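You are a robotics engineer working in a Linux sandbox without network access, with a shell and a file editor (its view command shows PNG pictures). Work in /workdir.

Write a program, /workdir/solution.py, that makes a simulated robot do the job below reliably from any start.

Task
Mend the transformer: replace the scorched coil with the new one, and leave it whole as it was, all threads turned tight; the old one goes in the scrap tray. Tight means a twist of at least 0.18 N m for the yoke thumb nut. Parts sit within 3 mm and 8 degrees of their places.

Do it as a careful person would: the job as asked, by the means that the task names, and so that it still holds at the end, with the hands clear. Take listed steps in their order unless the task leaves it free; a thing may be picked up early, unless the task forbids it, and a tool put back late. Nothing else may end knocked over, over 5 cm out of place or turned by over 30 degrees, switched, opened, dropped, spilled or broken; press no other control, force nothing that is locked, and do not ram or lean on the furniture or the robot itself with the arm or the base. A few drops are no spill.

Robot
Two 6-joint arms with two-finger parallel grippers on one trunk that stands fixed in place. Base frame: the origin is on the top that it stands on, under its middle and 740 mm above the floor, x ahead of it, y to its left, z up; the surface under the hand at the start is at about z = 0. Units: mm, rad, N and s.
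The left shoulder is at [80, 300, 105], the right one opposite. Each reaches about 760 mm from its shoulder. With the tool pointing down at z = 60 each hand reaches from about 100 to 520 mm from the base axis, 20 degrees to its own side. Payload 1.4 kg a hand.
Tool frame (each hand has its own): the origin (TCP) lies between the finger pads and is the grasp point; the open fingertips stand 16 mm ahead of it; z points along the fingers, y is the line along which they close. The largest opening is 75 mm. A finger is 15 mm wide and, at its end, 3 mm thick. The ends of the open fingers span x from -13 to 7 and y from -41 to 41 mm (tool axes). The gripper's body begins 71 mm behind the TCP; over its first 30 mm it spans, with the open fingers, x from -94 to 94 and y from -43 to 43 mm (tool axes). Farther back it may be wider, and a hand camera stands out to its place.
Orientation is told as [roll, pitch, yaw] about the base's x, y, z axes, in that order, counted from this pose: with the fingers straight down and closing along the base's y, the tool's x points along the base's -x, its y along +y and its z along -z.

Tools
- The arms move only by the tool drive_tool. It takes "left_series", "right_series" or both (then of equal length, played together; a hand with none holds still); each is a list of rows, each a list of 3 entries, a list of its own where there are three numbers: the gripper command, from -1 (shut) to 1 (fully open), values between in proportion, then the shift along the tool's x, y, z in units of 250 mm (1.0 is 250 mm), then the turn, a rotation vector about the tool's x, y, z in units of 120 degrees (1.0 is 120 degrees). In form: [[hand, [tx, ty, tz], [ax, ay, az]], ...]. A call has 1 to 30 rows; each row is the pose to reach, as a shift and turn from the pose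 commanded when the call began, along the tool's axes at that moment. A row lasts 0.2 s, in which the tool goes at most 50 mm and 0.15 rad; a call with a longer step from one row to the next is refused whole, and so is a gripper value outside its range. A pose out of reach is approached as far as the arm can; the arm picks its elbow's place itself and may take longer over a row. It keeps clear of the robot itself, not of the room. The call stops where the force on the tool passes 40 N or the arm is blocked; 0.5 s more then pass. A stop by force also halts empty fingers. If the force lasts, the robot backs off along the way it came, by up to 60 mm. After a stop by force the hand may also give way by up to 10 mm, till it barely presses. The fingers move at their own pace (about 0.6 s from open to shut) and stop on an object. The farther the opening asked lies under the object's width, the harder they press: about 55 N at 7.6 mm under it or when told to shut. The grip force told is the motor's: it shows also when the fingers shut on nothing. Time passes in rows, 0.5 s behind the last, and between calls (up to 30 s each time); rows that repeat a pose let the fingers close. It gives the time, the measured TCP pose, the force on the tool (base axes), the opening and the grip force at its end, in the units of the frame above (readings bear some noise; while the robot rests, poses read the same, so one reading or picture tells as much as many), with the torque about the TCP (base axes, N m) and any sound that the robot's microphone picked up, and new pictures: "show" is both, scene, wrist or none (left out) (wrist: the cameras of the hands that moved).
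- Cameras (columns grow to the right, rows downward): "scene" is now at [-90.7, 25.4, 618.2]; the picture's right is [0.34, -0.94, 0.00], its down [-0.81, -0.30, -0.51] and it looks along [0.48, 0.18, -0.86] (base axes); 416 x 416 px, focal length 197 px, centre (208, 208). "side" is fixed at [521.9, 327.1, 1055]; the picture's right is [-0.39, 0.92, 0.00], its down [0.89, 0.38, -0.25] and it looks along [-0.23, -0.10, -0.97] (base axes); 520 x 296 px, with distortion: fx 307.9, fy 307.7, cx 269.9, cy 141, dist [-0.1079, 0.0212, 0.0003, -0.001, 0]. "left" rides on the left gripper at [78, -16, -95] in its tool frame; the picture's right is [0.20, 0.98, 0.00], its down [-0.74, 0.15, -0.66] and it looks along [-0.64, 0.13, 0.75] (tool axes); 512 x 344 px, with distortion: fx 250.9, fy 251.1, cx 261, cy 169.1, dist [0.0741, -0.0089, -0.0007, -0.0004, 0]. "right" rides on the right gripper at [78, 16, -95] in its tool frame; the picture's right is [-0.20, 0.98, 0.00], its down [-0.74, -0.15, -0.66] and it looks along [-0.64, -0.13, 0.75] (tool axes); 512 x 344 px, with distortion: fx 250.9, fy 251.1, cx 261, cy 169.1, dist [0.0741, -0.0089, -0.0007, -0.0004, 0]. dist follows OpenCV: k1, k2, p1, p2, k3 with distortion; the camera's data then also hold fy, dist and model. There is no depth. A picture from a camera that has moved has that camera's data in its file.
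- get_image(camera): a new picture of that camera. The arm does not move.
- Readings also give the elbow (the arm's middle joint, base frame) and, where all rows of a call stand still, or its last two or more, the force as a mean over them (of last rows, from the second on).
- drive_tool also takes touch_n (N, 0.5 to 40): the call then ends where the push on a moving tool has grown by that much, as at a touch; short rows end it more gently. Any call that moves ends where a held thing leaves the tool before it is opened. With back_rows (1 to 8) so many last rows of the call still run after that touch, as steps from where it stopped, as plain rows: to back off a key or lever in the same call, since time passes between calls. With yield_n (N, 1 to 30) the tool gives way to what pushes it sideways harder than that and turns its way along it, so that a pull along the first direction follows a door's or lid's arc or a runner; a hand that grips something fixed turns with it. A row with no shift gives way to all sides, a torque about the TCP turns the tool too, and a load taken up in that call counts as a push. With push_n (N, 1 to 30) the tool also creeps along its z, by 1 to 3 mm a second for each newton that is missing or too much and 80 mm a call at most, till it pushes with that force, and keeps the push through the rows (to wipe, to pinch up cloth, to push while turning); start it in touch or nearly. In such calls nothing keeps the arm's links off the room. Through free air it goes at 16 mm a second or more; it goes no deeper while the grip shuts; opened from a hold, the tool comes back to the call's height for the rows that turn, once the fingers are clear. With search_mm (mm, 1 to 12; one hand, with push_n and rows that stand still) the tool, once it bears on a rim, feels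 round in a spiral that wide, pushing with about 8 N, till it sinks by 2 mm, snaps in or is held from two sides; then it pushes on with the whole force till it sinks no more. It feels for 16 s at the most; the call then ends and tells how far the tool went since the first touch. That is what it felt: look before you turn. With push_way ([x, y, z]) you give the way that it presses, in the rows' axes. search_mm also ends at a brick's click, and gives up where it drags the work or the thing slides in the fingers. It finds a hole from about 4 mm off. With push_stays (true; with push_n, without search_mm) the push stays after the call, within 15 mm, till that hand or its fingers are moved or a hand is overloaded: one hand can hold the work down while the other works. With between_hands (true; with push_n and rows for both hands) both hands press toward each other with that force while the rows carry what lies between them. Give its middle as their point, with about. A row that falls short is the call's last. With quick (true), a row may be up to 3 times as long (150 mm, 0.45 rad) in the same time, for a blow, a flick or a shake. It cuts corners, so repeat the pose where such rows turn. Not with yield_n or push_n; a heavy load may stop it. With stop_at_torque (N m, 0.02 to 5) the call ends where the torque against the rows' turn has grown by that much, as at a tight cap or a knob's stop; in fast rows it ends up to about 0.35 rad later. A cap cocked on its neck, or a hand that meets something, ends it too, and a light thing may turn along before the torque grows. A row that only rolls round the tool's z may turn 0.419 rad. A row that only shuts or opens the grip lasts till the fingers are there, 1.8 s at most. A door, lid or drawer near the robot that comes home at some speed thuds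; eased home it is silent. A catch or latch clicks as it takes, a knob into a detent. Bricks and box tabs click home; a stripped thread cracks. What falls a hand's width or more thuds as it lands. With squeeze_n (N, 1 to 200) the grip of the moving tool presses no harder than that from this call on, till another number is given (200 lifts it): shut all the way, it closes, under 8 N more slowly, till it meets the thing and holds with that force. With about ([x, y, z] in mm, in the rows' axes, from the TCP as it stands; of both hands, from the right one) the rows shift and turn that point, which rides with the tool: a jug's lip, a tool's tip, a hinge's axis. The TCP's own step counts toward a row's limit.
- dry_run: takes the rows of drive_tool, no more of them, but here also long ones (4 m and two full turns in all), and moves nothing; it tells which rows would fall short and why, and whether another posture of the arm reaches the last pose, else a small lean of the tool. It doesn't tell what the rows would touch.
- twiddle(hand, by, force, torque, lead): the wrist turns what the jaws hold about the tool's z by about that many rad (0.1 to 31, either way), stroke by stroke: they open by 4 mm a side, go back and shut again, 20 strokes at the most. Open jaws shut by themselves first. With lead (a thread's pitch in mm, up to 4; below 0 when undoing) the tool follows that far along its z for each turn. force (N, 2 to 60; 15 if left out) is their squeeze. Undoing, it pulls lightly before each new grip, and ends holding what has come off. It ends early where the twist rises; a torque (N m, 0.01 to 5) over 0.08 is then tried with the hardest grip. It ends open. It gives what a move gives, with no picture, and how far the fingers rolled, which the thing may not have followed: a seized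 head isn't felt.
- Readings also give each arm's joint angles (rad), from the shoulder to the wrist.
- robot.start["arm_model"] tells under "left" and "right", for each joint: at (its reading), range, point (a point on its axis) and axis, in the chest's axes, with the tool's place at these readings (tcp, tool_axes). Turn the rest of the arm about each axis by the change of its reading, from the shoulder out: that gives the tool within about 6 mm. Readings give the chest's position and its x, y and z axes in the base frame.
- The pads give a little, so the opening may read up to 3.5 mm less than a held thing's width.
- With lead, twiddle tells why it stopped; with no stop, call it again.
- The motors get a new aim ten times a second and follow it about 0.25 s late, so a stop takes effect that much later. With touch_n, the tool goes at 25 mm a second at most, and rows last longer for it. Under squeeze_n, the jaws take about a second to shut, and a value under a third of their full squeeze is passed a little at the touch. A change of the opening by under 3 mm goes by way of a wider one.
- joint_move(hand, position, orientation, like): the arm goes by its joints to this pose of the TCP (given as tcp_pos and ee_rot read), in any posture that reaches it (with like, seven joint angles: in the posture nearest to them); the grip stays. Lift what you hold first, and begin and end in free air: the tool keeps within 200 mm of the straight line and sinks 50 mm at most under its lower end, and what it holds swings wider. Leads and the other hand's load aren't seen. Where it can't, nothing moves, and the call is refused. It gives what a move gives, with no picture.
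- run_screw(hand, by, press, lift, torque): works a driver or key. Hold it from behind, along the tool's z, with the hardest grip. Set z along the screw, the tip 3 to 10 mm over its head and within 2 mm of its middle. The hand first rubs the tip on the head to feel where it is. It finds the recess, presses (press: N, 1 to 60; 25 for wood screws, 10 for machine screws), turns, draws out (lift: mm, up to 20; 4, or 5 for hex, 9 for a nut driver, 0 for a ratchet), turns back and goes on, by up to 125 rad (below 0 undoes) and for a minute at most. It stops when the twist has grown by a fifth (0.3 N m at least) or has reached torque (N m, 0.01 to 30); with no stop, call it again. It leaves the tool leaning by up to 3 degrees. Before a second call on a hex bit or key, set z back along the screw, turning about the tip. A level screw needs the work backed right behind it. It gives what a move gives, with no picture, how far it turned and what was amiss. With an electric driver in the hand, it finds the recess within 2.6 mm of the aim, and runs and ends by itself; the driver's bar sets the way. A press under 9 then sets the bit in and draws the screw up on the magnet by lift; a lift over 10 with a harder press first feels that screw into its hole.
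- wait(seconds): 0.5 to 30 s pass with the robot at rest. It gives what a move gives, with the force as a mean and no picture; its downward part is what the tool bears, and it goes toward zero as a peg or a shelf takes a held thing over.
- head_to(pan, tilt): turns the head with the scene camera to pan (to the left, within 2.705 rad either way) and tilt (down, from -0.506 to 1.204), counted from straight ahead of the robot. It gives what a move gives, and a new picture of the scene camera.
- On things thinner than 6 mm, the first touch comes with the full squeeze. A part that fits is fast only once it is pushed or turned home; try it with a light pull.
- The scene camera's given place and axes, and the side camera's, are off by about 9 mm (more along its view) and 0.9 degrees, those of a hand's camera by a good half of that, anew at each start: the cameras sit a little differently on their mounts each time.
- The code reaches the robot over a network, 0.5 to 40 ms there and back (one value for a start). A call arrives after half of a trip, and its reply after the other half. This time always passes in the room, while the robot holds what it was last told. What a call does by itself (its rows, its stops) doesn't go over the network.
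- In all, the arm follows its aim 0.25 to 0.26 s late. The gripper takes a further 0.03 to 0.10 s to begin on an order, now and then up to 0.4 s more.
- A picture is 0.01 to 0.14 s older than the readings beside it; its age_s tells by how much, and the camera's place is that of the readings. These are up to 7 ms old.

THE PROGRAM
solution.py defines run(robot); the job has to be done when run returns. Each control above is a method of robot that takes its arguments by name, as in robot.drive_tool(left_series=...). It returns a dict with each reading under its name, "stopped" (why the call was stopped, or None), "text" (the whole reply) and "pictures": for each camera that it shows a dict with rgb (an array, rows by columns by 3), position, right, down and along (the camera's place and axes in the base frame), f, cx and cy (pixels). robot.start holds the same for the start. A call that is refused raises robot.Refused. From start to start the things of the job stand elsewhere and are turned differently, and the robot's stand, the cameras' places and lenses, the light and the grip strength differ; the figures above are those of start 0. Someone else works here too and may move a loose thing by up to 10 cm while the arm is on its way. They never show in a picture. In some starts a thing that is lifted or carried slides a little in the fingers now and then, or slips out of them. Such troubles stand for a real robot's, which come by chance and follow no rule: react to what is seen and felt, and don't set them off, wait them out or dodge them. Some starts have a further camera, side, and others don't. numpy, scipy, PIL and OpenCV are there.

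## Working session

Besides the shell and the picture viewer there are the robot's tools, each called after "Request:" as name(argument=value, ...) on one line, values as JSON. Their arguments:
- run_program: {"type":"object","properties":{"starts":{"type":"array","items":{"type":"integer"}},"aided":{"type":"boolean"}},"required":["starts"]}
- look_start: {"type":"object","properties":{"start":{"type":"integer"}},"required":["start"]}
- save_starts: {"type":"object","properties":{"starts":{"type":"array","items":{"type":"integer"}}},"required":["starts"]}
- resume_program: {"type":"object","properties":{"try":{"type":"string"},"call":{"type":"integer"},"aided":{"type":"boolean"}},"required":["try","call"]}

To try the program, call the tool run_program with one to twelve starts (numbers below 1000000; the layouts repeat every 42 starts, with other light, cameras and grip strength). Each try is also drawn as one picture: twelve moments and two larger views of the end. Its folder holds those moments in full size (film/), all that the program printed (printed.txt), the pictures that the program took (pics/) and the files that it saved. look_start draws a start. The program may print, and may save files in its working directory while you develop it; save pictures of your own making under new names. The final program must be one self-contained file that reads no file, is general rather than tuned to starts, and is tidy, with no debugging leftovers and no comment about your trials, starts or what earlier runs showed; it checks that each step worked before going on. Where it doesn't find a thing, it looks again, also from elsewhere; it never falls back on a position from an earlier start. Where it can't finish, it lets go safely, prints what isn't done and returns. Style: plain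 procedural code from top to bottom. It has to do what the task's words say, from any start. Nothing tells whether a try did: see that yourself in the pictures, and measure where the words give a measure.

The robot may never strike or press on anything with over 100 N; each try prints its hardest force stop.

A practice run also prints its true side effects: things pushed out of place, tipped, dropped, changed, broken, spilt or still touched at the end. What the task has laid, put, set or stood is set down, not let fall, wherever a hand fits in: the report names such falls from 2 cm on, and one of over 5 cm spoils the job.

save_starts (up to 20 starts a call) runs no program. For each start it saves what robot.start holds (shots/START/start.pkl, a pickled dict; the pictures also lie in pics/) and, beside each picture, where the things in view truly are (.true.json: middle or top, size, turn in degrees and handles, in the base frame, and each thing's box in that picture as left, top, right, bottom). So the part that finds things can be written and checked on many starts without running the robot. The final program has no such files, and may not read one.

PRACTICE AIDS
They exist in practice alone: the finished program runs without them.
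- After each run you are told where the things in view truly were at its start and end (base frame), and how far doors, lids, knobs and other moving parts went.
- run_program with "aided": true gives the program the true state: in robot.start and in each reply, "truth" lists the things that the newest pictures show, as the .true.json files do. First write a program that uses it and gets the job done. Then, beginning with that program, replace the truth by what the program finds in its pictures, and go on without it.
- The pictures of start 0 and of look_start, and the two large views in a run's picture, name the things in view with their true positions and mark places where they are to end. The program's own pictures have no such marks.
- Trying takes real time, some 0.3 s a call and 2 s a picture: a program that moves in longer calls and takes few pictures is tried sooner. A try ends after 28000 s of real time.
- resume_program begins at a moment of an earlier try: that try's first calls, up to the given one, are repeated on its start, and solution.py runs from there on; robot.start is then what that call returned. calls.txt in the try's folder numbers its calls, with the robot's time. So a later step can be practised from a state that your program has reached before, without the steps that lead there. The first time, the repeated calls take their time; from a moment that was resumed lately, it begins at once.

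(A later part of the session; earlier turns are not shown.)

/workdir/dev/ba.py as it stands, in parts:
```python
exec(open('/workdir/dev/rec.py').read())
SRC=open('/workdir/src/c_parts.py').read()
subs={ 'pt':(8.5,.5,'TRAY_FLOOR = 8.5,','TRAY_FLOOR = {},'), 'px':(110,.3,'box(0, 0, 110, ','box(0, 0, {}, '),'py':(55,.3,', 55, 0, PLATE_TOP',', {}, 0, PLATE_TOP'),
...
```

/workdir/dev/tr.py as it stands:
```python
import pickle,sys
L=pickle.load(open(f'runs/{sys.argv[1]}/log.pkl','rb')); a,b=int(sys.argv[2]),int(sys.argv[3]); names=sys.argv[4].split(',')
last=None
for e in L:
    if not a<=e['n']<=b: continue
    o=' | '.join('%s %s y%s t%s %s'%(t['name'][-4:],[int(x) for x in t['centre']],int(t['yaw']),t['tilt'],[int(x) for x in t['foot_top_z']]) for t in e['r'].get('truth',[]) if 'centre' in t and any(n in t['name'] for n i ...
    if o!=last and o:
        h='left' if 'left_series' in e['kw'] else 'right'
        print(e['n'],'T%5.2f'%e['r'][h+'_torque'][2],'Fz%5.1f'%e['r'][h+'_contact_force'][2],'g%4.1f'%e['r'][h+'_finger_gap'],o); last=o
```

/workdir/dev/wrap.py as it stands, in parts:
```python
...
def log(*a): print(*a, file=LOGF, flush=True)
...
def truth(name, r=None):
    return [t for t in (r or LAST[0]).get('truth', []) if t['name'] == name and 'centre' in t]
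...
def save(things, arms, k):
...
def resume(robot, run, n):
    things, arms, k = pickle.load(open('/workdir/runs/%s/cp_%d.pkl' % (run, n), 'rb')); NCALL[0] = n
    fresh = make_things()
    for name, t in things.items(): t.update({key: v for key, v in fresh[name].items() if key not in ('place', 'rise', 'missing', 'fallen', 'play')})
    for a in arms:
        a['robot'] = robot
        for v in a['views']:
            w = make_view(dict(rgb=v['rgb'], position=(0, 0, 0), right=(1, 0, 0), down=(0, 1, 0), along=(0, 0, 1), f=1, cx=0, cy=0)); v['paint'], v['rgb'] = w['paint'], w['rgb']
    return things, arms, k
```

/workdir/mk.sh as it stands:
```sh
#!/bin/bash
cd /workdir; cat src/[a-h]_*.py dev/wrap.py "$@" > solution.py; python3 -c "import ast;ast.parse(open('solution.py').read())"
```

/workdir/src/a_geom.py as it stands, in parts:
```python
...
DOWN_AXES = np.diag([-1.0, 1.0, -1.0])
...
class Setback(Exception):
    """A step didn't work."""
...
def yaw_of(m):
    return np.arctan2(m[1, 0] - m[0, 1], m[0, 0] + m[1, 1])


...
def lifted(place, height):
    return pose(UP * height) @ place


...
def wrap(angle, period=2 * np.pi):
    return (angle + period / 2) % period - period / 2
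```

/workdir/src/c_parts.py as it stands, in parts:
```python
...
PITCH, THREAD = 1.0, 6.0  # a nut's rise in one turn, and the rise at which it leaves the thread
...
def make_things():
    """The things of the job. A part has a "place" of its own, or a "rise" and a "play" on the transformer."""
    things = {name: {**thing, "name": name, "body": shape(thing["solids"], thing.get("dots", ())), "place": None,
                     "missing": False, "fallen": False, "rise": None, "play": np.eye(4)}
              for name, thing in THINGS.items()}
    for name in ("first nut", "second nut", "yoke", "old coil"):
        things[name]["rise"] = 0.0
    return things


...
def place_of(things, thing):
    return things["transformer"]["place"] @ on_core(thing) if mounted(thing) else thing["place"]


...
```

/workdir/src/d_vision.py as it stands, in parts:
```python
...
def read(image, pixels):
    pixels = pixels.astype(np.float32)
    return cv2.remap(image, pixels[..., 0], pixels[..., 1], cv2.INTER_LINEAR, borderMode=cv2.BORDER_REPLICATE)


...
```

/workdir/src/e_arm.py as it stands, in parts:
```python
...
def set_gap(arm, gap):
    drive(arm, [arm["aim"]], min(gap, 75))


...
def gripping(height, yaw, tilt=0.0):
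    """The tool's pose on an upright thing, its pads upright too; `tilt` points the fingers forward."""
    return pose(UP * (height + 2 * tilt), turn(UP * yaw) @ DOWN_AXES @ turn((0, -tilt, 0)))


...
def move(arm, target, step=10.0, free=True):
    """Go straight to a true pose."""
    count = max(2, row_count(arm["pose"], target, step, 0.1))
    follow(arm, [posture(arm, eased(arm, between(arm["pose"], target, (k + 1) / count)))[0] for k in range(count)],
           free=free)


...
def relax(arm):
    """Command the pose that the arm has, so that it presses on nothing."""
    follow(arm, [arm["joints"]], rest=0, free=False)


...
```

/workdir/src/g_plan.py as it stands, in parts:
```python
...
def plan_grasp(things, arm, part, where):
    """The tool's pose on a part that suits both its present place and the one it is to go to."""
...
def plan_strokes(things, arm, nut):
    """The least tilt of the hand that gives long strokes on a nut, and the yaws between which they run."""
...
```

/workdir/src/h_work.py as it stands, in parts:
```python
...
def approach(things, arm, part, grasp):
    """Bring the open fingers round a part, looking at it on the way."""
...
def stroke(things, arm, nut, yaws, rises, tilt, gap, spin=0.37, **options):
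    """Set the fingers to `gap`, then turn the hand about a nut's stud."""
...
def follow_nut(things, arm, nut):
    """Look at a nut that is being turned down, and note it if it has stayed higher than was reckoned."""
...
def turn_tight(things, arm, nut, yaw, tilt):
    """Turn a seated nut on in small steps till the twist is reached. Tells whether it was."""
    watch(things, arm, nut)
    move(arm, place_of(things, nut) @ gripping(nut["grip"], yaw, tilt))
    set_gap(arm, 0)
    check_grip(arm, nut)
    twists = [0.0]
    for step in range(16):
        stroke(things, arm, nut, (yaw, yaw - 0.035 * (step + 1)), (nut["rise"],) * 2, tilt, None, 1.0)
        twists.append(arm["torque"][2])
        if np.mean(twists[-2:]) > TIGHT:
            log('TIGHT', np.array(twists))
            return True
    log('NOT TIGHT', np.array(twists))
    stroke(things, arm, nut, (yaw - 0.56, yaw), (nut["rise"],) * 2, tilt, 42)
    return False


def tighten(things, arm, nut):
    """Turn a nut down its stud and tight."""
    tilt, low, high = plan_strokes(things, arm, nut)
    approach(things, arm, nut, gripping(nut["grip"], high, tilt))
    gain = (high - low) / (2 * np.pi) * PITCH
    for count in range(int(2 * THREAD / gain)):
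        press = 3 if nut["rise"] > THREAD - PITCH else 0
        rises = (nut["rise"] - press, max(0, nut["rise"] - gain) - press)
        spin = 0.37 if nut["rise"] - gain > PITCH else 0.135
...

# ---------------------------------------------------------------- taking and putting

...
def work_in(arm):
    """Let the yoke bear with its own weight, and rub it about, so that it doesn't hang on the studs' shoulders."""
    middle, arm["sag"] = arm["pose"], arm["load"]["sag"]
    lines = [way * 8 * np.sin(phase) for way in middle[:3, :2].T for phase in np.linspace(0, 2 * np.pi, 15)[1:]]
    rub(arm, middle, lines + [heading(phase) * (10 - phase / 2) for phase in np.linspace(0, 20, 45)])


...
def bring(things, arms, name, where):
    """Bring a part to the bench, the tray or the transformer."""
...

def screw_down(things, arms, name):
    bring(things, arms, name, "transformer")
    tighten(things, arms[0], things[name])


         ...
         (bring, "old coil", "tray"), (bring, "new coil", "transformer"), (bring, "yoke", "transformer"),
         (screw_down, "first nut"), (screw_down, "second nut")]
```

Request:
resume_program(try="020_start7", call=249, aided=true)

```text
start 7: the program ran to its end; ended at 930 s after 219 calls; force stops 0; side effects: tu yoke is still touched; picture: runs/023_start7/film.png
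truly, at the start (base frame, mm): transformer core middle [294.0, 94.0, 57.0], turned -171.0 degrees; red transformer coil middle [333.0, 100.0, 55.0], turned -171.0 degrees; new coil middle [319.0, -160.0, 22.0], turned -77.0 degrees; core yoke middle [294.0, 94.0, 91.0], turned -171.0 degrees; yoke thumb nut middle [381.0, 108.0, 111.0], turned -171.0 degrees; yoke thumb nut middle [208.0, 80.0, 111.0], turned -171.0 degrees; scorched coil middle [256.0, 88.0, 55.0], turned -171.0 degrees; scrap tray top [540.0, 347.0, 4.0], turned -106.0 degrees; scrap tray middle [540.0, 347.0, 20.0], turned -106.0 degrees; marker pen middle [191.0, -417.0, 9.0], turned -155.0 degrees; leaflet middle [554.0, -8.0, 133.0], turned -126.0 degrees
truly, at the end (base frame, mm): transformer core middle [294.0, 94.0, 57.0], turned -171.0 degrees; red transformer coil middle [333.0, 100.0, 55.0], turned -171.0 degrees; new coil middle [256.0, 87.0, 55.0], turned -81.0 degrees; core yoke middle [295.0, 94.0, 95.0], turned -171.0 degrees; yoke thumb nut middle [393.0, 78.0, 17.0], turned 23.0 degrees; yoke thumb nut middle [207.0, 80.0, 109.0], turned -62.0 degrees; scorched coil middle [543.0, 348.0, 26.0], turned 143.0 degrees; scrap tray top [540.0, 347.0, 4.0], turned -106.0 degrees; leaflet middle [554.0, -8.0, 133.0], turned -126.0 degrees; marker pen middle [191.0, -417.0, 9.0], turned -155.0 degrees; scrap tray middle [540.0, 347.0, 20.0], turned -106.0 degrees
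Traceback (most recent call last):
  File "solution.py", line 1590, in run
    try: main(Spy(robot))
         ~~~~^^^^^^^^^^^^
  File "solution.py", line 1620, in main
    screw_down(things, arms, 'second nut')
    ~~~~~~~~~~^^^^^^^^^^^^^^^^^^^^^^^^^^^^
  File "solution.py", line 1495, in screw_down
    tighten(things, arms[0], things[name])
    ~~~~~~~^^^^^^^^^^^^^^^^^^^^^^^^^^^^^^^
  File "solution.py", line 1278, in tighten
    stroke(things, arm, nut, (high, low), rises, tilt, 0, spin, stop_at_torque=0.25)
    ~~~~~~^^^^^^^^^^^^^^^^^^^^^^^^^^^^^^^^^^^^^^^^^^^^^^^^^^^^^^^^^^^^^^^^^^^^^^^^^^
  File "solution.py", line 1211, in stroke
    check_grip(arm, nut)
    ~~~~~~~~~~^^^^^^^^^^
  File "solution.py", line 1198, in check_grip
    raise Setback(f"the fingers have missed the {part['name']}")
<run_path>.Setback: the fingers have missed the second nut
```

```bash
cd /workdir && grep -v "^#\|   spot\|^  watch" runs/023_start7/log.txt | cut -c1-250 | head -80; python3 dev/tr.py 023_start7 280 470 yoke | sed 's/| *nut \[2[6-9][0-9], [23][0-9][0-9], 8\] y[-0-9]* t0 \[0, 16\]//g' | cut -c1-170
```

```text
grasp yoke bench 0.32 yaw 3.14 tilt 0.0
free place yoke 0.48 (347.4 340.6 0.0 | yaw 96.3 lean 0.0)
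  load 0.83 slid [-1.4 0.2 -0.6 | -0.3 -0.9 0.2]
set down yoke (346.3 338.8 0.4 | yaw 96.4 lean 0.5) 0.4
grasp yoke transformer 0.74 yaw 3.14 tilt 0.0
  load 0.67 slid [-0.3 0.2 -0.5 | 0.2 0.9 0.1]
     on thing [-5.9 0.5 121.3 | 0.9 0.7 0.5]
  load 0.76 slid [-0.3 0.2 -0.6 | 0.2 0.8 0.1]
     on thing [-2.6 -0.1 103.2 | -0.4 0.4 0.1]
  load 0.79 slid [-0.3 0.2 -0.6 | 0.2 0.8 0.1]
     on thing [-1.6 -0.1 99.4 | -0.5 0.1 0.1]
  load 0.81 slid [-0.3 0.2 -0.5 | 0.2 0.9 0.1]
     on thing [-2.0 -0.3 88.2 | -0.5 0.1 -0.1]
  load 0.72 slid [-0.2 0.3 -0.4 | 0.1 0.4 0.2]
     on thing [0.7 -0.0 92.1 | 0.3 0.8 -0.1]
  load 0.77 slid [-0.0 0.2 -0.7 | 0.2 0.5 0.2]
     on thing [-0.4 0.1 105.3 | -0.3 -0.1 -0.3]
  load 0.77 slid [-0.2 0.2 -0.4 | 0.1 0.4 0.3]
     on thing [0.4 -1.1 98.2 | -0.6 -0.2 -0.1]
  load 0.78 slid [-0.4 0.3 -0.4 | 0.2 0.3 0.3]
     on thing [0.1 -0.8 89.4 | -0.5 0.1 0.0]
  load 0.8 slid [-0.4 0.2 -0.3 | 0.1 -0.0 0.3]
     on thing [-0.8 -0.9 79.3 | -0.3 0.8 -0.1]
  on seat yoke 0.75 [-1.3 -0.1 -0.3 | 0.4 0.2 0.3]
STATE [{'name': 'core yoke', 'centre': [295.0, 95.0, 91.0], 'size': [200.0, 28.0, 24.0], 'yaw': -170.0, 'tilt': 0, 'foot_top_z': [79.0, 103.0]}]
grasp first nut transformer 0.05 yaw -2.62 tilt 0.0
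  load 0.87 slid [0.2 0.3 -0.7 | -0.1 0.1 -0.0]
     on thing [88.9 1.4 141.9 | -0.4 -0.2 0.2]
  load 0.81 slid [0.3 0.3 -0.8 | -0.1 -0.1 -0.0]
     on thing [89.4 -0.8 124.3 | -0.4 -0.0 -0.3]
  load 0.82 slid [0.3 0.3 -0.8 | -0.1 0.0 -0.0]
     on thing [88.2 -0.9 120.3 | -0.4 -0.1 0.1]
  load 0.97 slid [0.4 0.2 -0.9 | -0.0 -0.1 -0.0]
     on thing [87.2 -0.4 108.5 | -0.3 0.2 0.0]
  load 0.95 slid [0.6 0.2 -0.9 | -0.1 -0.7 -0.0]
     on thing [87.0 -0.3 107.5 | -0.2 0.9 0.2]
  on seat first nut 0.96 [-0.3 0.3 4.9 | -0.2 -0.1 0.0]
strokes [0.   0.11 3.81] radius 256
  on seat first nut 1.0 [0.4 0.1 3.1 | 0.0 0.0 0.0]
  on seat first nut 1.0 [0.4 0.2 0.6 | -0.0 0.0 -0.0]
  on seat first nut 0.82 [0.2 -0.5 -1.0 | 0.1 0.0 0.0]
  on seat first nut 0.95 [-0.3 -0.2 -1.0 | -0.0 -0.1 0.0]
NOT TIGHT [0.   0.1  0.21 0.15 0.12 0.22 0.22 0.23 0.13 0.13 0.11 0.17 0.15 0.1  0.12 0.16 0.08]
  on seat first nut 0.92 [-0.3 -0.1 -0.5 | 0.0 -0.0 0.0]
NOT TIGHT [0.   0.15 0.1  0.16 0.11 0.13 0.17 0.2  0.14 0.15 0.16 0.13 0.15 0.13 0.15 0.14 0.13]
  on seat first nut 0.92 [-0.4 0.0 -0.5 | -0.0 -0.1 -0.0]
TIGHT [0.   0.08 0.21 0.27 0.41 0.43]
STATE [{'name': 'core yoke', 'centre': [294.0, 94.0, 95.0], 'size': [200.0, 28.0, 24.0], 'yaw': -170.0, 'tilt': 4, 'foot_top_z': [75.0, 115.0]}] [{'name': 'yoke thumb nut', 'centre': [276.0, 353.0, 8.0], 'size': [26.0, 26.0, 16.0], 'yaw': -58.0, 'til
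grasp second nut transformer 0.83 yaw -2.09 tilt 0.0
  load 0.85 slid [-0.0 0.3 -0.6 | -0.0 0.0 -0.0]
     on thing [-87.0 -0.1 138.5 | 0.2 0.3 -3.0]
  load 0.93 slid [0.0 0.3 -0.6 | -0.0 -0.1 0.0]
     on thing [-87.4 -0.6 124.5 | -0.5 -0.5 -0.5]
  load 0.93 slid [0.1 0.3 -0.7 | -0.0 -0.1 0.0]
     on thing [-88.2 -0.1 120.4 | -0.1 -0.3 -0.3]
  load 1.0 slid [0.2 0.3 -0.7 | -0.0 -0.3 0.0]
     on thing [-88.8 -0.3 107.6 | -0.2 0.1 0.1]
  load 1.0 slid [0.2 0.2 -0.7 | -0.0 -0.2 -0.0]
     on thing [-89.5 0.1 107.4 | 0.3 0.7 0.2]
  on seat second nut 0.99 [-0.6 -0.1 5.4 | 0.2 0.2 0.0]
strokes [0.   0.53 4.23] radius 360
  on seat second nut 0.18 [0.9 0.6 6.3 | -0.1 0.1 0.0]
  on seat second nut 0.26 [1.2 -0.4 7.6 | 0.0 0.1 -0.0]
Traceback (most recent call last):
  File "solution.py", line 1590, in run
    try: main(Spy(robot))
         ~~~~^^^^^^^^^^^^
  File "solution.py", line 1620, in main
    screw_down(things, arms, 'second nut')
    ~~~~~~~~~~^^^^^^^^^^^^^^^^^^^^^^^^^^^^
  File "solution.py", line 1495, in screw_down
    tighten(things, arms[0], things[name])
    ~~~~~~~^^^^^^^^^^^^^^^^^^^^^^^^^^^^^^^
  File "solution.py", line 1278, in tighten
    stroke(things, arm, nut, (high, low), rises, tilt, 0, spin, stop_at_torque=0.25)
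    ~~~~~~^^^^^^^^^^^^^^^^^^^^^^^^^^^^^^^^^^^^^^^^^^^^^^^^^^^^^^^^^^^^^^^^^^^^^^^^^^
  File "solution.py", line 1211, in stroke
    check_grip(arm, nut)
    ~~~~~~~~~~^^^^^^^^^^
  File "solution.py", line 1198, in check_grip
280 T 0.05 Fz -2.8 g27.8 yoke [292, 93, 124] y-170 t2 [109, 139]  
281 T 0.01 Fz -4.7 g27.8 yoke [292, 93, 119] y-170 t2 [104, 134]  
283 T 0.06 Fz -0.3 g27.8 yoke [292, 94, 108] y-170 t2 [94, 123]  
285 T-0.02 Fz  4.8 g27.8 yoke [291, 94, 106] y-170 t0 [94, 118]  
287 T 0.00 Fz -6.3 g27.8 yoke [292, 94, 117] y-171 t0 [104, 129]  
288 T-0.01 Fz -6.6 g27.8 yoke [293, 94, 118] y-171 t1 [105, 131]  
290 T-0.04 Fz -3.5 g27.8 yoke [292, 95, 112] y-170 t1 [98, 125]  
292 T 0.01 Fz -3.9 g27.8 yoke [293, 94, 101] y-170 t1 [88, 114]  
294 T 0.12 Fz  3.1 g27.8 yoke [293, 95, 92] y-170 t0 [80, 104]  
296 T 0.05 Fz  1.3 g27.8 yoke [295, 95, 92] y-171 t1 [78, 106]  
297 T-0.03 Fz  1.9 g27.8 yoke [295, 95, 92] y-171 t1 [78, 105]  
298 T 0.03 Fz  1.4 g27.8 yoke [295, 95, 91] y-170 t0 [79, 104]  
300 T 0.01 Fz  0.4 g45.9 yoke [295, 95, 91] y-170 t0 [79, 103]  
310 T-0.03 Fz -0.2 g24.6 yoke [295, 95, 91] y-170 t0 [79, 103]  
311 T-0.01 Fz -2.7 g24.6 yoke [295, 95, 91] y-170 t0 [79, 103]  |  nut [280, 252, 33] y-55 t0 [24, 41]
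312 T-0.07 Fz -0.2 g24.6 yoke [295, 95, 91] y-170 t0 [79, 103]  |  nut [205, 78, 151] y4 t1 [143, 160]
314 T 0.01 Fz  1.0 g24.6 yoke [295, 95, 91] y-170 t0 [79, 103]  |  nut [205, 80, 134] y4 t1 [126, 142]
316 T 0.00 Fz  0.8 g24.6 yoke [295, 95, 91] y-170 t0 [79, 103]  |  nut [206, 80, 130] y4 t1 [121, 138]
318 T 0.02 Fz  1.1 g24.6 yoke [295, 95, 91] y-170 t0 [79, 103]  |  nut [207, 80, 118] y4 t1 [110, 126]
320 T 0.01 Fz  4.8 g24.6 yoke [295, 95, 91] y-170 t0 [79, 103]  |  nut [207, 80, 117] y4 t0 [109, 125]
334 T 0.05 Fz  5.0 g24.3 yoke [295, 95, 91] y-170 t0 [79, 103]  |  nut [207, 80, 116] y152 t0 [108, 124]
336 T 0.06 Fz  3.4 g24.3 yoke [295, 95, 91] y-170 t0 [79, 103]  |  nut [207, 80, 116] y-59 t0 [108, 124]
338 T 0.07 Fz  1.8 g24.3 yoke [295, 95, 91] y-170 t0 [79, 103]  |  nut [207, 80, 115] y89 t0 [107, 123]
340 T 0.07 Fz  0.7 g24.3 yoke [295, 95, 91] y-170 t0 [79, 103]  |  nut [207, 80, 115] y-122 t0 [107, 123]
343 T 0.11 Fz  1.0 g24.3 yoke [295, 95, 91] y-170 t0 [79, 103]  |  nut [207, 80, 114] y28 t0 [106, 122]
345 T 0.09 Fz  2.9 g24.3 yoke [295, 95, 91] y-170 t0 [79, 103]  |  nut [207, 80, 113] y177 t0 [105, 121]
347 T 0.05 Fz  4.3 g24.3 yoke [295, 95, 91] y-170 t0 [79, 103]  |  nut [207, 80, 113] y-33 t0 [105, 121]
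349 T 0.07 Fz  0.6 g24.3 yoke [295, 95, 91] y-170 t0 [79, 103]  |  nut [207, 80, 112] y117 t0 [104, 120]
352 T 0.05 Fz  3.6 g24.3 yoke [295, 95, 91] y-170 t0 [79, 103]  |  nut [207, 80, 112] y-93 t0 [104, 120]
354 T 0.03 Fz  0.3 g24.3 yoke [295, 95, 91] y-170 t0 [79, 103]  |  nut [207, 80, 111] y57 t0 [103, 119]
355 T-0.05 Fz  1.7 g42.4 yoke [295, 95, 91] y-170 t0 [79, 103]  |  nut [207, 80, 111] y56 t0 [103, 119]
356 T 0.09 Fz  2.0 g24.3 yoke [295, 95, 92] y-170 t1 [78, 105]  |  nut [207, 80, 111] y-154 t0 [103, 119]
358 T 0.10 Fz  0.8 g24.3 yoke [294, 94, 93] y-170 t2 [77, 109]  |  nut [207, 80, 110] y-5 t0 [102, 118]
361 T 0.09 Fz  2.2 g24.3 yoke [294, 94, 94] y-170 t3 [76, 112]  |  nut [207, 80, 109] y145 t0 [101, 117]
363 T-0.09 Fz  1.9 g24.3 yoke [294, 94, 94] y-170 t4 [76, 113]  |  nut [207, 80, 109] y70 t0 [101, 117]
370 T 0.10 Fz -3.2 g24.6 yoke [294, 94, 94] y-170 t4 [76, 113]  |  nut [207, 80, 109] y69 t0 [101, 117]
371 T 0.21 Fz -5.1 g24.6 yoke [294, 94, 94] y-170 t4 [76, 113]  |  nut [207, 80, 109] y67 t0 [101, 117]
372 T 0.15 Fz -3.0 g24.6 yoke [294, 94, 94] y-170 t4 [76, 113]  |  nut [207, 80, 109] y65 t0 [101, 117]
373 T 0.12 Fz -3.1 g24.6 yoke [294, 94, 94] y-170 t4 [76, 113]  |  nut [207, 80, 109] y63 t0 [101, 117]
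374 T 0.22 Fz -2.4 g24.6 yoke [294, 94, 94] y-170 t4 [76, 113]  |  nut [207, 80, 109] y61 t0 [101, 117]
375 T 0.22 Fz -0.1 g24.6 yoke [294, 94, 94] y-170 t4 [76, 113]  |  nut [207, 80, 109] y59 t0 [101, 117]
376 T 0.23 Fz -0.9 g24.6 yoke [294, 94, 94] y-170 t4 [76, 113]  |  nut [207, 80, 109] y57 t0 [101, 117]
377 T 0.13 Fz -0.4 g24.6 yoke [294, 94, 94] y-170 t4 [76, 113]  |  nut [207, 80, 109] y55 t0 [101, 117]
378 T 0.13 Fz  0.3 g24.6 yoke [294, 94, 94] y-170 t4 [76, 113]  |  nut [207, 80, 109] y53 t0 [101, 117]
379 T 0.11 Fz -1.2 g24.6 yoke [294, 94, 94] y-170 t4 [76, 113]  |  nut [207, 80, 109] y52 t0 [101, 117]
380 T 0.17 Fz -0.2 g24.6 yoke [294, 94, 95] y-170 t4 [76, 113]  |  nut [207, 80, 109] y49 t0 [101, 117]
381 T 0.15 Fz -0.3 g24.6 yoke [294, 94, 95] y-170 t4 [76, 113]  |  nut [207, 80, 109] y47 t0 [101, 117]
382 T 0.10 Fz  0.3 g24.6 yoke [294, 94, 95] y-170 t4 [76, 113]  |  nut [207, 80, 109] y45 t0 [101, 117]
383 T 0.12 Fz -0.4 g24.6 yoke [294, 94, 95] y-170 t4 [76, 113]  |  nut [207, 80, 109] y43 t0 [101, 117]
384 T 0.16 Fz -1.1 g24.6 yoke [294, 94, 95] y-170 t4 [76, 113]  |  nut [207, 80, 109] y41 t0 [101, 117]
385 T 0.08 Fz -0.1 g24.6 yoke [294, 94, 95] y-170 t4 [76, 113]  |  nut [207, 80, 109] y39 t0 [101, 117]
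387 T-0.10 Fz  1.5 g24.3 yoke [294, 94, 95] y-170 t4 [76, 114]  |  nut [207, 80, 109] y-21 t0 [101, 117]
394 T 0.15 Fz  0.1 g24.6 yoke [294, 94, 95] y-170 t4 [76, 114]  |  nut [207, 80, 109] y-23 t0 [101, 117]
395 T 0.10 Fz  0.7 g24.6 yoke [294, 94, 95] y-170 t4 [76, 114]  |  nut [207, 80, 109] y-25 t0 [101, 117]
396 T 0.16 Fz  0.4 g24.6 yoke [294, 94, 95] y-170 t4 [76, 114]  |  nut [207, 80, 109] y-27 t0 [101, 117]
397 T 0.11 Fz -0.1 g24.6 yoke [294, 94, 95] y-170 t4 [75, 114]  |  nut [207, 80, 109] y-29 t0 [101, 117]
398 T 0.13 Fz  0.1 g24.6 yoke [294, 94, 95] y-170 t4 [75, 114]  |  nut [207, 80, 109] y-31 t0 [101, 117]
399 T 0.17 Fz -1.4 g24.6 yoke [294, 94, 95] y-170 t4 [75, 114]  |  nut [207, 80, 109] y-34 t0 [101, 117]
400 T 0.20 Fz  0.5 g24.6 yoke [294, 94, 95] y-170 t4 [75, 114]  |  nut [207, 80, 109] y-35 t0 [101, 117]
401 T 0.14 Fz  0.1 g24.6 yoke [294, 94, 95] y-170 t4 [75, 114]  |  nut [207, 80, 109] y-37 t0 [101, 117]
402 T 0.15 Fz  0.2 g24.6 yoke [294, 94, 95] y-170 t4 [75, 115]  |  nut [207, 80, 109] y-39 t0 [101, 117]
403 T 0.16 Fz  0.0 g24.6 yoke [294, 94, 95] y-170 t4 [75, 115]  |  nut [207, 80, 109] y-41 t0 [101, 117]
404 T 0.13 Fz -0.5 g24.6 yoke [294, 94, 95] y-170 t4 [75, 115]  |  nut [207, 80, 109] y-43 t0 [101, 117]
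405 T 0.15 Fz -1.4 g24.6 yoke [294, 94, 95] y-170 t4 [75, 115]  |  nut [207, 80, 109] y-45 t0 [101, 117]
406 T 0.13 Fz -0.6 g24.6 yoke [294, 94, 95] y-170 t4 [75, 115]  |  nut [207, 80, 109] y-47 t0 [101, 117]
407 T 0.15 Fz  1.5 g24.6 yoke [294, 94, 95] y-170 t4 [75, 115]  |  nut [207, 80, 109] y-49 t0 [101, 117]
408 T 0.14 Fz -0.7 g24.6 yoke [294, 94, 95] y-170 t4 [75, 115]  |  nut [207, 80, 109] y-52 t0 [101, 117]
409 T 0.13 Fz  1.2 g24.6 yoke [294, 94, 95] y-170 t4 [75, 115]  |  nut [207, 80, 109] y-53 t0 [101, 117]
410 T-0.02 Fz -0.1 g42.4 yoke [294, 94, 95] y-170 t4 [75, 115]  |  nut [207, 80, 109] y-54 t0 [101, 117]
411 T 0.02 Fz  2.2 g24.3 yoke [294, 94, 95] y-170 t4 [75, 115]  |  nut [207, 80, 109] y-63 t0 [101, 117]
418 T 0.08 Fz -0.5 g24.6 yoke [294, 94, 95] y-170 t4 [75, 115]  |  nut [207, 80, 109] y-64 t0 [101, 117]
419 T 0.21 Fz -0.5 g24.3 yoke [294, 94, 95] y-170 t4 [75, 115]  |  nut [207, 80, 109] y-65 t0 [101, 117]
433 T 0.03 Fz  0.8 g24.6 yoke [294, 94, 95] y-170 t4 [75, 115] |  nut [276, 352, 8] y-59 t2 [0, 17] |  nut [207, 80, 109] y-65 t0 [101, 117]
434 T 0.04 Fz -1.9 g24.6 yoke [294, 94, 95] y-170 t4 [75, 115] |  nut [276, 353, 32] y-59 t2 [24, 41] |  nut [207, 80, 109] y-65 t0 [101, 117]
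435 T-0.03 Fz -2.0 g24.3 yoke [294, 94, 95] y-170 t4 [75, 115] |  nut [379, 112, 152] y0 t2 [144, 161] |  nut [207, 80, 109] y-65 t0 [101, 117]
437 T-0.04 Fz  1.6 g24.3 yoke [294, 94, 95] y-170 t4 [75, 115] |  nut [379, 112, 139] y3 t1 [131, 147] |  nut [207, 80, 109] y-65 t0 [101, 117]
439 T-0.01 Fz  1.2 g24.3 yoke [294, 94, 95] y-170 t4 [75, 115] |  nut [379, 112, 135] y3 t2 [127, 144] |  nut [207, 80, 109] y-65 t0 [101, 117]
441 T 0.02 Fz  0.8 g24.3 yoke [294, 94, 95] y-170 t4 [75, 115] |  nut [380, 113, 123] y4 t2 [114, 131] |  nut [207, 80, 109] y-65 t0 [101, 117]
443 T 0.05 Fz  2.8 g24.3 yoke [294, 94, 95] y-170 t4 [75, 115] |  nut [380, 113, 122] y3 t2 [114, 131] |  nut [207, 80, 109] y-65 t0 [101, 117]
444 T-0.04 Fz  5.2 g24.3 yoke [294, 94, 95] y-170 t4 [75, 115] |  nut [380, 112, 122] y4 t3 [114, 131] |  nut [207, 80, 109] y-65 t0 [101, 117]
446 T 0.00 Fz -0.1 g24.3 yoke [294, 94, 95] y-170 t4 [75, 115] |  nut [380, 112, 122] y3 t3 [114, 131] |  nut [207, 80, 109] y-65 t0 [101, 117]
447 T 0.00 Fz  1.1 g44.3 yoke [294, 94, 95] y-170 t4 [75, 115] |  nut [380, 112, 122] y3 t4 [113, 131] |  nut [207, 80, 109] y-65 t0 [101, 117]
457 T 0.08 Fz  3.8 g24.3 yoke [294, 94, 95] y-170 t4 [75, 115] |  nut [380, 118, 122] y149 t1 [114, 131] |  nut [207, 80, 109] y-65 t0 [101, 117]
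458 T-0.04 Fz  2.2 g42.1 yoke [294, 94, 95] y-170 t4 [75, 115] |  nut [379, 118, 122] y148 t4 [113, 131] |  nut [207, 80, 109] y-65 t0 [101, 117]
459 T 0.02 Fz  4.0 g24.3 yoke [294, 94, 95] y-170 t4 [75, 115] |  nut [377, 113, 122] y-63 t2 [114, 131] |  nut [207, 80, 109] y-65 t0 [101, 117]
460 T-0.04 Fz -0.3 g42.4 yoke [294, 94, 95] y-170 t4 [75, 115] |  nut [375, 113, 122] y-63 t6 [112, 132] |  nut [207, 80, 109] y-64 t0 [101, 117]
461 T 0.06 Fz  2.9 g24.3 yoke [294, 94, 95] y-170 t4 [75, 115] |  nut [378, 115, 123] y87 t1 [114, 131] |  nut [207, 80, 109] y-64 t0 [101, 117]
462 T-0.02 Fz  2.1 g42.4 yoke [294, 94, 95] y-170 t4 [75, 115] |  nut [377, 115, 122] y86 t5 [113, 131] |  nut [207, 80, 109] y-64 t0 [101, 117]
463 T 0.03 Fz  2.5 g24.3 yoke [294, 94, 95] y-170 t4 [75, 115] |  nut [378, 114, 122] y-123 t1 [114, 131] |  nut [207, 80, 109] y-64 t0 [101, 117]
465 T-0.06 Fz -0.8 g42.4 yoke [295, 94, 95] y-171 t4 [75, 115] |  nut [376, 114, 122] y-123 t5 [112, 131] |  nut [207, 80, 109] y-64 t0 [101, 117]
466 T 0.09 Fz  2.3 g24.3 yoke [295, 94, 95] y-170 t4 [75, 115] |  nut [388, 85, 123] y20 t5 [113, 132] |  nut [207, 80, 109] y-63 t0 [101, 117]
467 T-0.06 Fz  2.3 g42.1 yoke [295, 94, 95] y-171 t4 [75, 115] |  nut [393, 78, 17] y23 t0 [9, 25] |  nut [207, 80, 109] y-63 t0 [101, 117]
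468 T 0.07 Fz  2.8 g 0.0 yoke [295, 94, 95] y-171 t4 [75, 115] |  nut [393, 78, 17] y23 t0 [9, 25] |  nut [207, 80, 109] y-62 t0 [101, 117]
```

```bash
cd /workdir
python3 - <<'E'
s=open('src/h_work.py').read()
a=s.index('def tighten(things, arm, nut):'); b=s.index('# ---------------------------------------------------------------- taking and putting')
s=s[:a]+'''def turn_down(things, arm, nut, least):
    """Turn a nut down its stud till it is tight or, by the count of its turns, at the rise `least`."""
    tilt, low, high = plan_strokes(things, arm, nut)
    approach(things, arm, nut, gripping(nut["grip"], high, tilt))
    lead_per_rad = PITCH / (2 * np.pi)
    for count in range(int(3 * THREAD / lead_per_rad / (high - low))):
        end = max(low, high - (nut["rise"] - least) / lead_per_rad)
        rises = np.array([nut["rise"], nut["rise"] - (high - end) * lead_per_rad])
        press = 3 if rises[0] > THREAD - PITCH else 0
        stroke(things, arm, nut, (high, end), rises - press, tilt, 0, 0.37 if rises[1] > 1.3 else 0.135,
               stop_at_torque=0.25)
        hand, midway, stopped = inv(place_of(things, nut)) @ arm["pose"], (end + high) / 2, arm["stopped"]
        yaw = midway + wrap(yaw_of(hand[:3, :3] @ DOWN_AXES) - midway)
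        nut["rise"] -= (high - yaw) * lead_per_rad
        log('  rise', round(nut["rise"], 2))
        if stopped:
            relax(arm)
        if count % 4 == 3 or stopped:
            follow_nut(things, arm, nut)
        if stopped and nut["rise"] > 2.5:
            stroke(things, arm, nut, (yaw, high), (nut["rise"],) * 2, tilt, 0)
            nut["rise"] += (high - yaw) * lead_per_rad
            continue
        if nut["rise"] > least + 0.05:
            stroke(things, arm, nut, (yaw, high), (nut["rise"],) * 2, tilt, 42)
            nut["tight"] = bool(stopped) and turn_tight(things, arm, nut, high, tilt)
        if nut["tight"] or nut["rise"] <= least + 0.05:
            relax(arm)
            set_gap(arm, 45)
            move(arm, lifted(arm["pose"], 22), free=False)
            return
    raise Setback(f"the {nut['name']} doesn't go down its thread")


'''+s[b:]
s=s.replace('''    stroke(things, arm, nut, (yaw - 0.56, yaw), (nut["rise"],) * 2, tilt, 42)
''','''    stroke(things, arm, nut, (yaw - 0.56, yaw), (nut["rise"],) * 2, tilt, 42)
    nut["rise"] -= 0.56 * PITCH / (2 * np.pi)
''')
s=s.replace('''def screw_down(things, arms, name):
    bring(things, arms, name, "transformer")
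    tighten(things, arms[0], things[name])
''','''def screw_on(things, arms, name):
    """Put a nut on and run it down to the yoke, but no farther: alone, it would only lever the yoke's far end up."""
    bring(things, arms, name, "transformer")
    turn_down(things, arms[0], things[name], 0.1)


def tighten(things, arms, name):
    things[name]["tight"] = False
    turn_down(things, arms[0], things[name], -1.2)
    if not things[name]["tight"]:
        raise Setback(f"the {name} doesn't get tight")
''')
s=s.replace('''(screw_down, "first nut"), (screw_down, "second nut")]''','''(screw_on, "first nut"), (screw_on, "second nut"), (tighten, "second nut"), (tighten, "first nut")]''')
open('src/h_work.py','w').write(s)
s=open('src/c_parts.py').read()
s=s.replace('''"missing": False, "fallen": False, "rise": None''','''"missing": False, "fallen": False, "tight": False, "rise": None''')
open('src/c_parts.py','w').write(s)
s=open('dev/wrap.py').read()
s=s.replace("if key not in ('place', 'rise', 'missing', 'fallen', 'play')})","if key not in ('place', 'rise', 'missing', 'fallen', 'play', 'tight') or key not in t})")
open('dev/wrap.py','w').write(s)
E
cat > dev/x12.py <<'E'
def st(*a): log('STATE', *a, [(t['centre'], t['yaw'], t['foot_top_z']) for t in truth('core yoke') + truth('yoke thumb nut')], truth('transformer core')[0]['yaw'], LAST[0]['text'].count('crack'))
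def probe(things, arm, name, size, count, limit):
    nut = things[name]
    tilt, low, high = plan_strokes(things, arm, nut)
    approach(things, arm, nut, gripping(nut["grip"], high, tilt))
    set_gap(arm, 0)
    for step in range(count):
        stroke(things, arm, nut, (high, high - size * (step + 1)), (0, 0), tilt, None, 5.0)
        st(name, step, arm['torque'][2])
        if 'crack' in LAST[0]['text'] or arm['torque'][2] > limit: break
    relax(arm); set_gap(arm, 45); move(arm, lifted(arm["pose"], 22), free=False)
def main(robot):
    things, arms, k = resume(robot, '020_start7', 249)
    arm, yoke = arms[0], things['yoke']
    grasp = plan_grasp(things, arm, yoke, 'transformer')
    approach(things, arm, yoke, grasp); set_gap(arm, 0)
    arm['load'] = dict(sag=arm['sag'], thing=yoke); work_in(arm); arm['load'] = None
    relax(arm); set_gap(arm, 46); move(arm, lifted(arm["pose"], 28), free=False); st('yoke')
    screw_on(things, arms, 'first nut'); st('A on')
    screw_on(things, arms, 'second nut'); st('B on')
    save(things, arms, 9)
    tighten(things, arms, 'second nut'); st('B tight')
    tighten(things, arms, 'first nut'); st('A tight')
    save(things, arms, 11)
    probe(things, arm, 'second nut', 0.02, 30, 0.5)
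    probe(things, arm, 'first nut', 0.06, 45, 1.2)
    probe(things, arm, 'second nut', 0.03, 20, 1.0)
E
./mk.sh dev/x12.py && echo ok
```

```text
ok
```

Request:
resume_program(try="020_start7", call=249, aided=true)

```text
start 7: the program ran to its end; ended at 1007 s after 293 calls; force stops 0; side effects: none; picture: runs/024_start7/film.png
truly, at the start (base frame, mm): transformer core middle [294.0, 94.0, 57.0], turned -171.0 degrees; red transformer coil middle [333.0, 100.0, 55.0], turned -171.0 degrees; new coil middle [319.0, -160.0, 22.0], turned -77.0 degrees; core yoke middle [294.0, 94.0, 91.0], turned -171.0 degrees; yoke thumb nut middle [381.0, 108.0, 111.0], turned -171.0 degrees; yoke thumb nut middle [208.0, 80.0, 111.0], turned -171.0 degrees; scorched coil middle [256.0, 88.0, 55.0], turned -171.0 degrees; scrap tray top [540.0, 347.0, 4.0], turned -106.0 degrees; scrap tray middle [540.0, 347.0, 20.0], turned -106.0 degrees; marker pen middle [191.0, -417.0, 9.0], turned -155.0 degrees; leaflet middle [554.0, -8.0, 133.0], turned -126.0 degrees
truly, at the end (base frame, mm): transformer core middle [294.0, 94.0, 57.0], turned -171.0 degrees; red transformer coil middle [333.0, 101.0, 55.0], turned -171.0 degrees; new coil middle [256.0, 88.0, 55.0], turned -81.0 degrees; core yoke middle [295.0, 94.0, 91.0], turned -171.0 degrees; yoke thumb nut middle [381.0, 109.0, 111.0], turned -51.0 degrees; yoke thumb nut middle [208.0, 80.0, 111.0], turned -52.0 degrees; scorched coil middle [543.0, 348.0, 26.0], turned 143.0 degrees; scrap tray top [540.0, 347.0, 4.0], turned -106.0 degrees; marker pen middle [191.0, -417.0, 9.0], turned -155.0 degrees; leaflet middle [554.0, -8.0, 133.0], turned -126.0 degrees; scrap tray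 middle [540.0, 347.0, 20.0], turned -106.0 degrees
```

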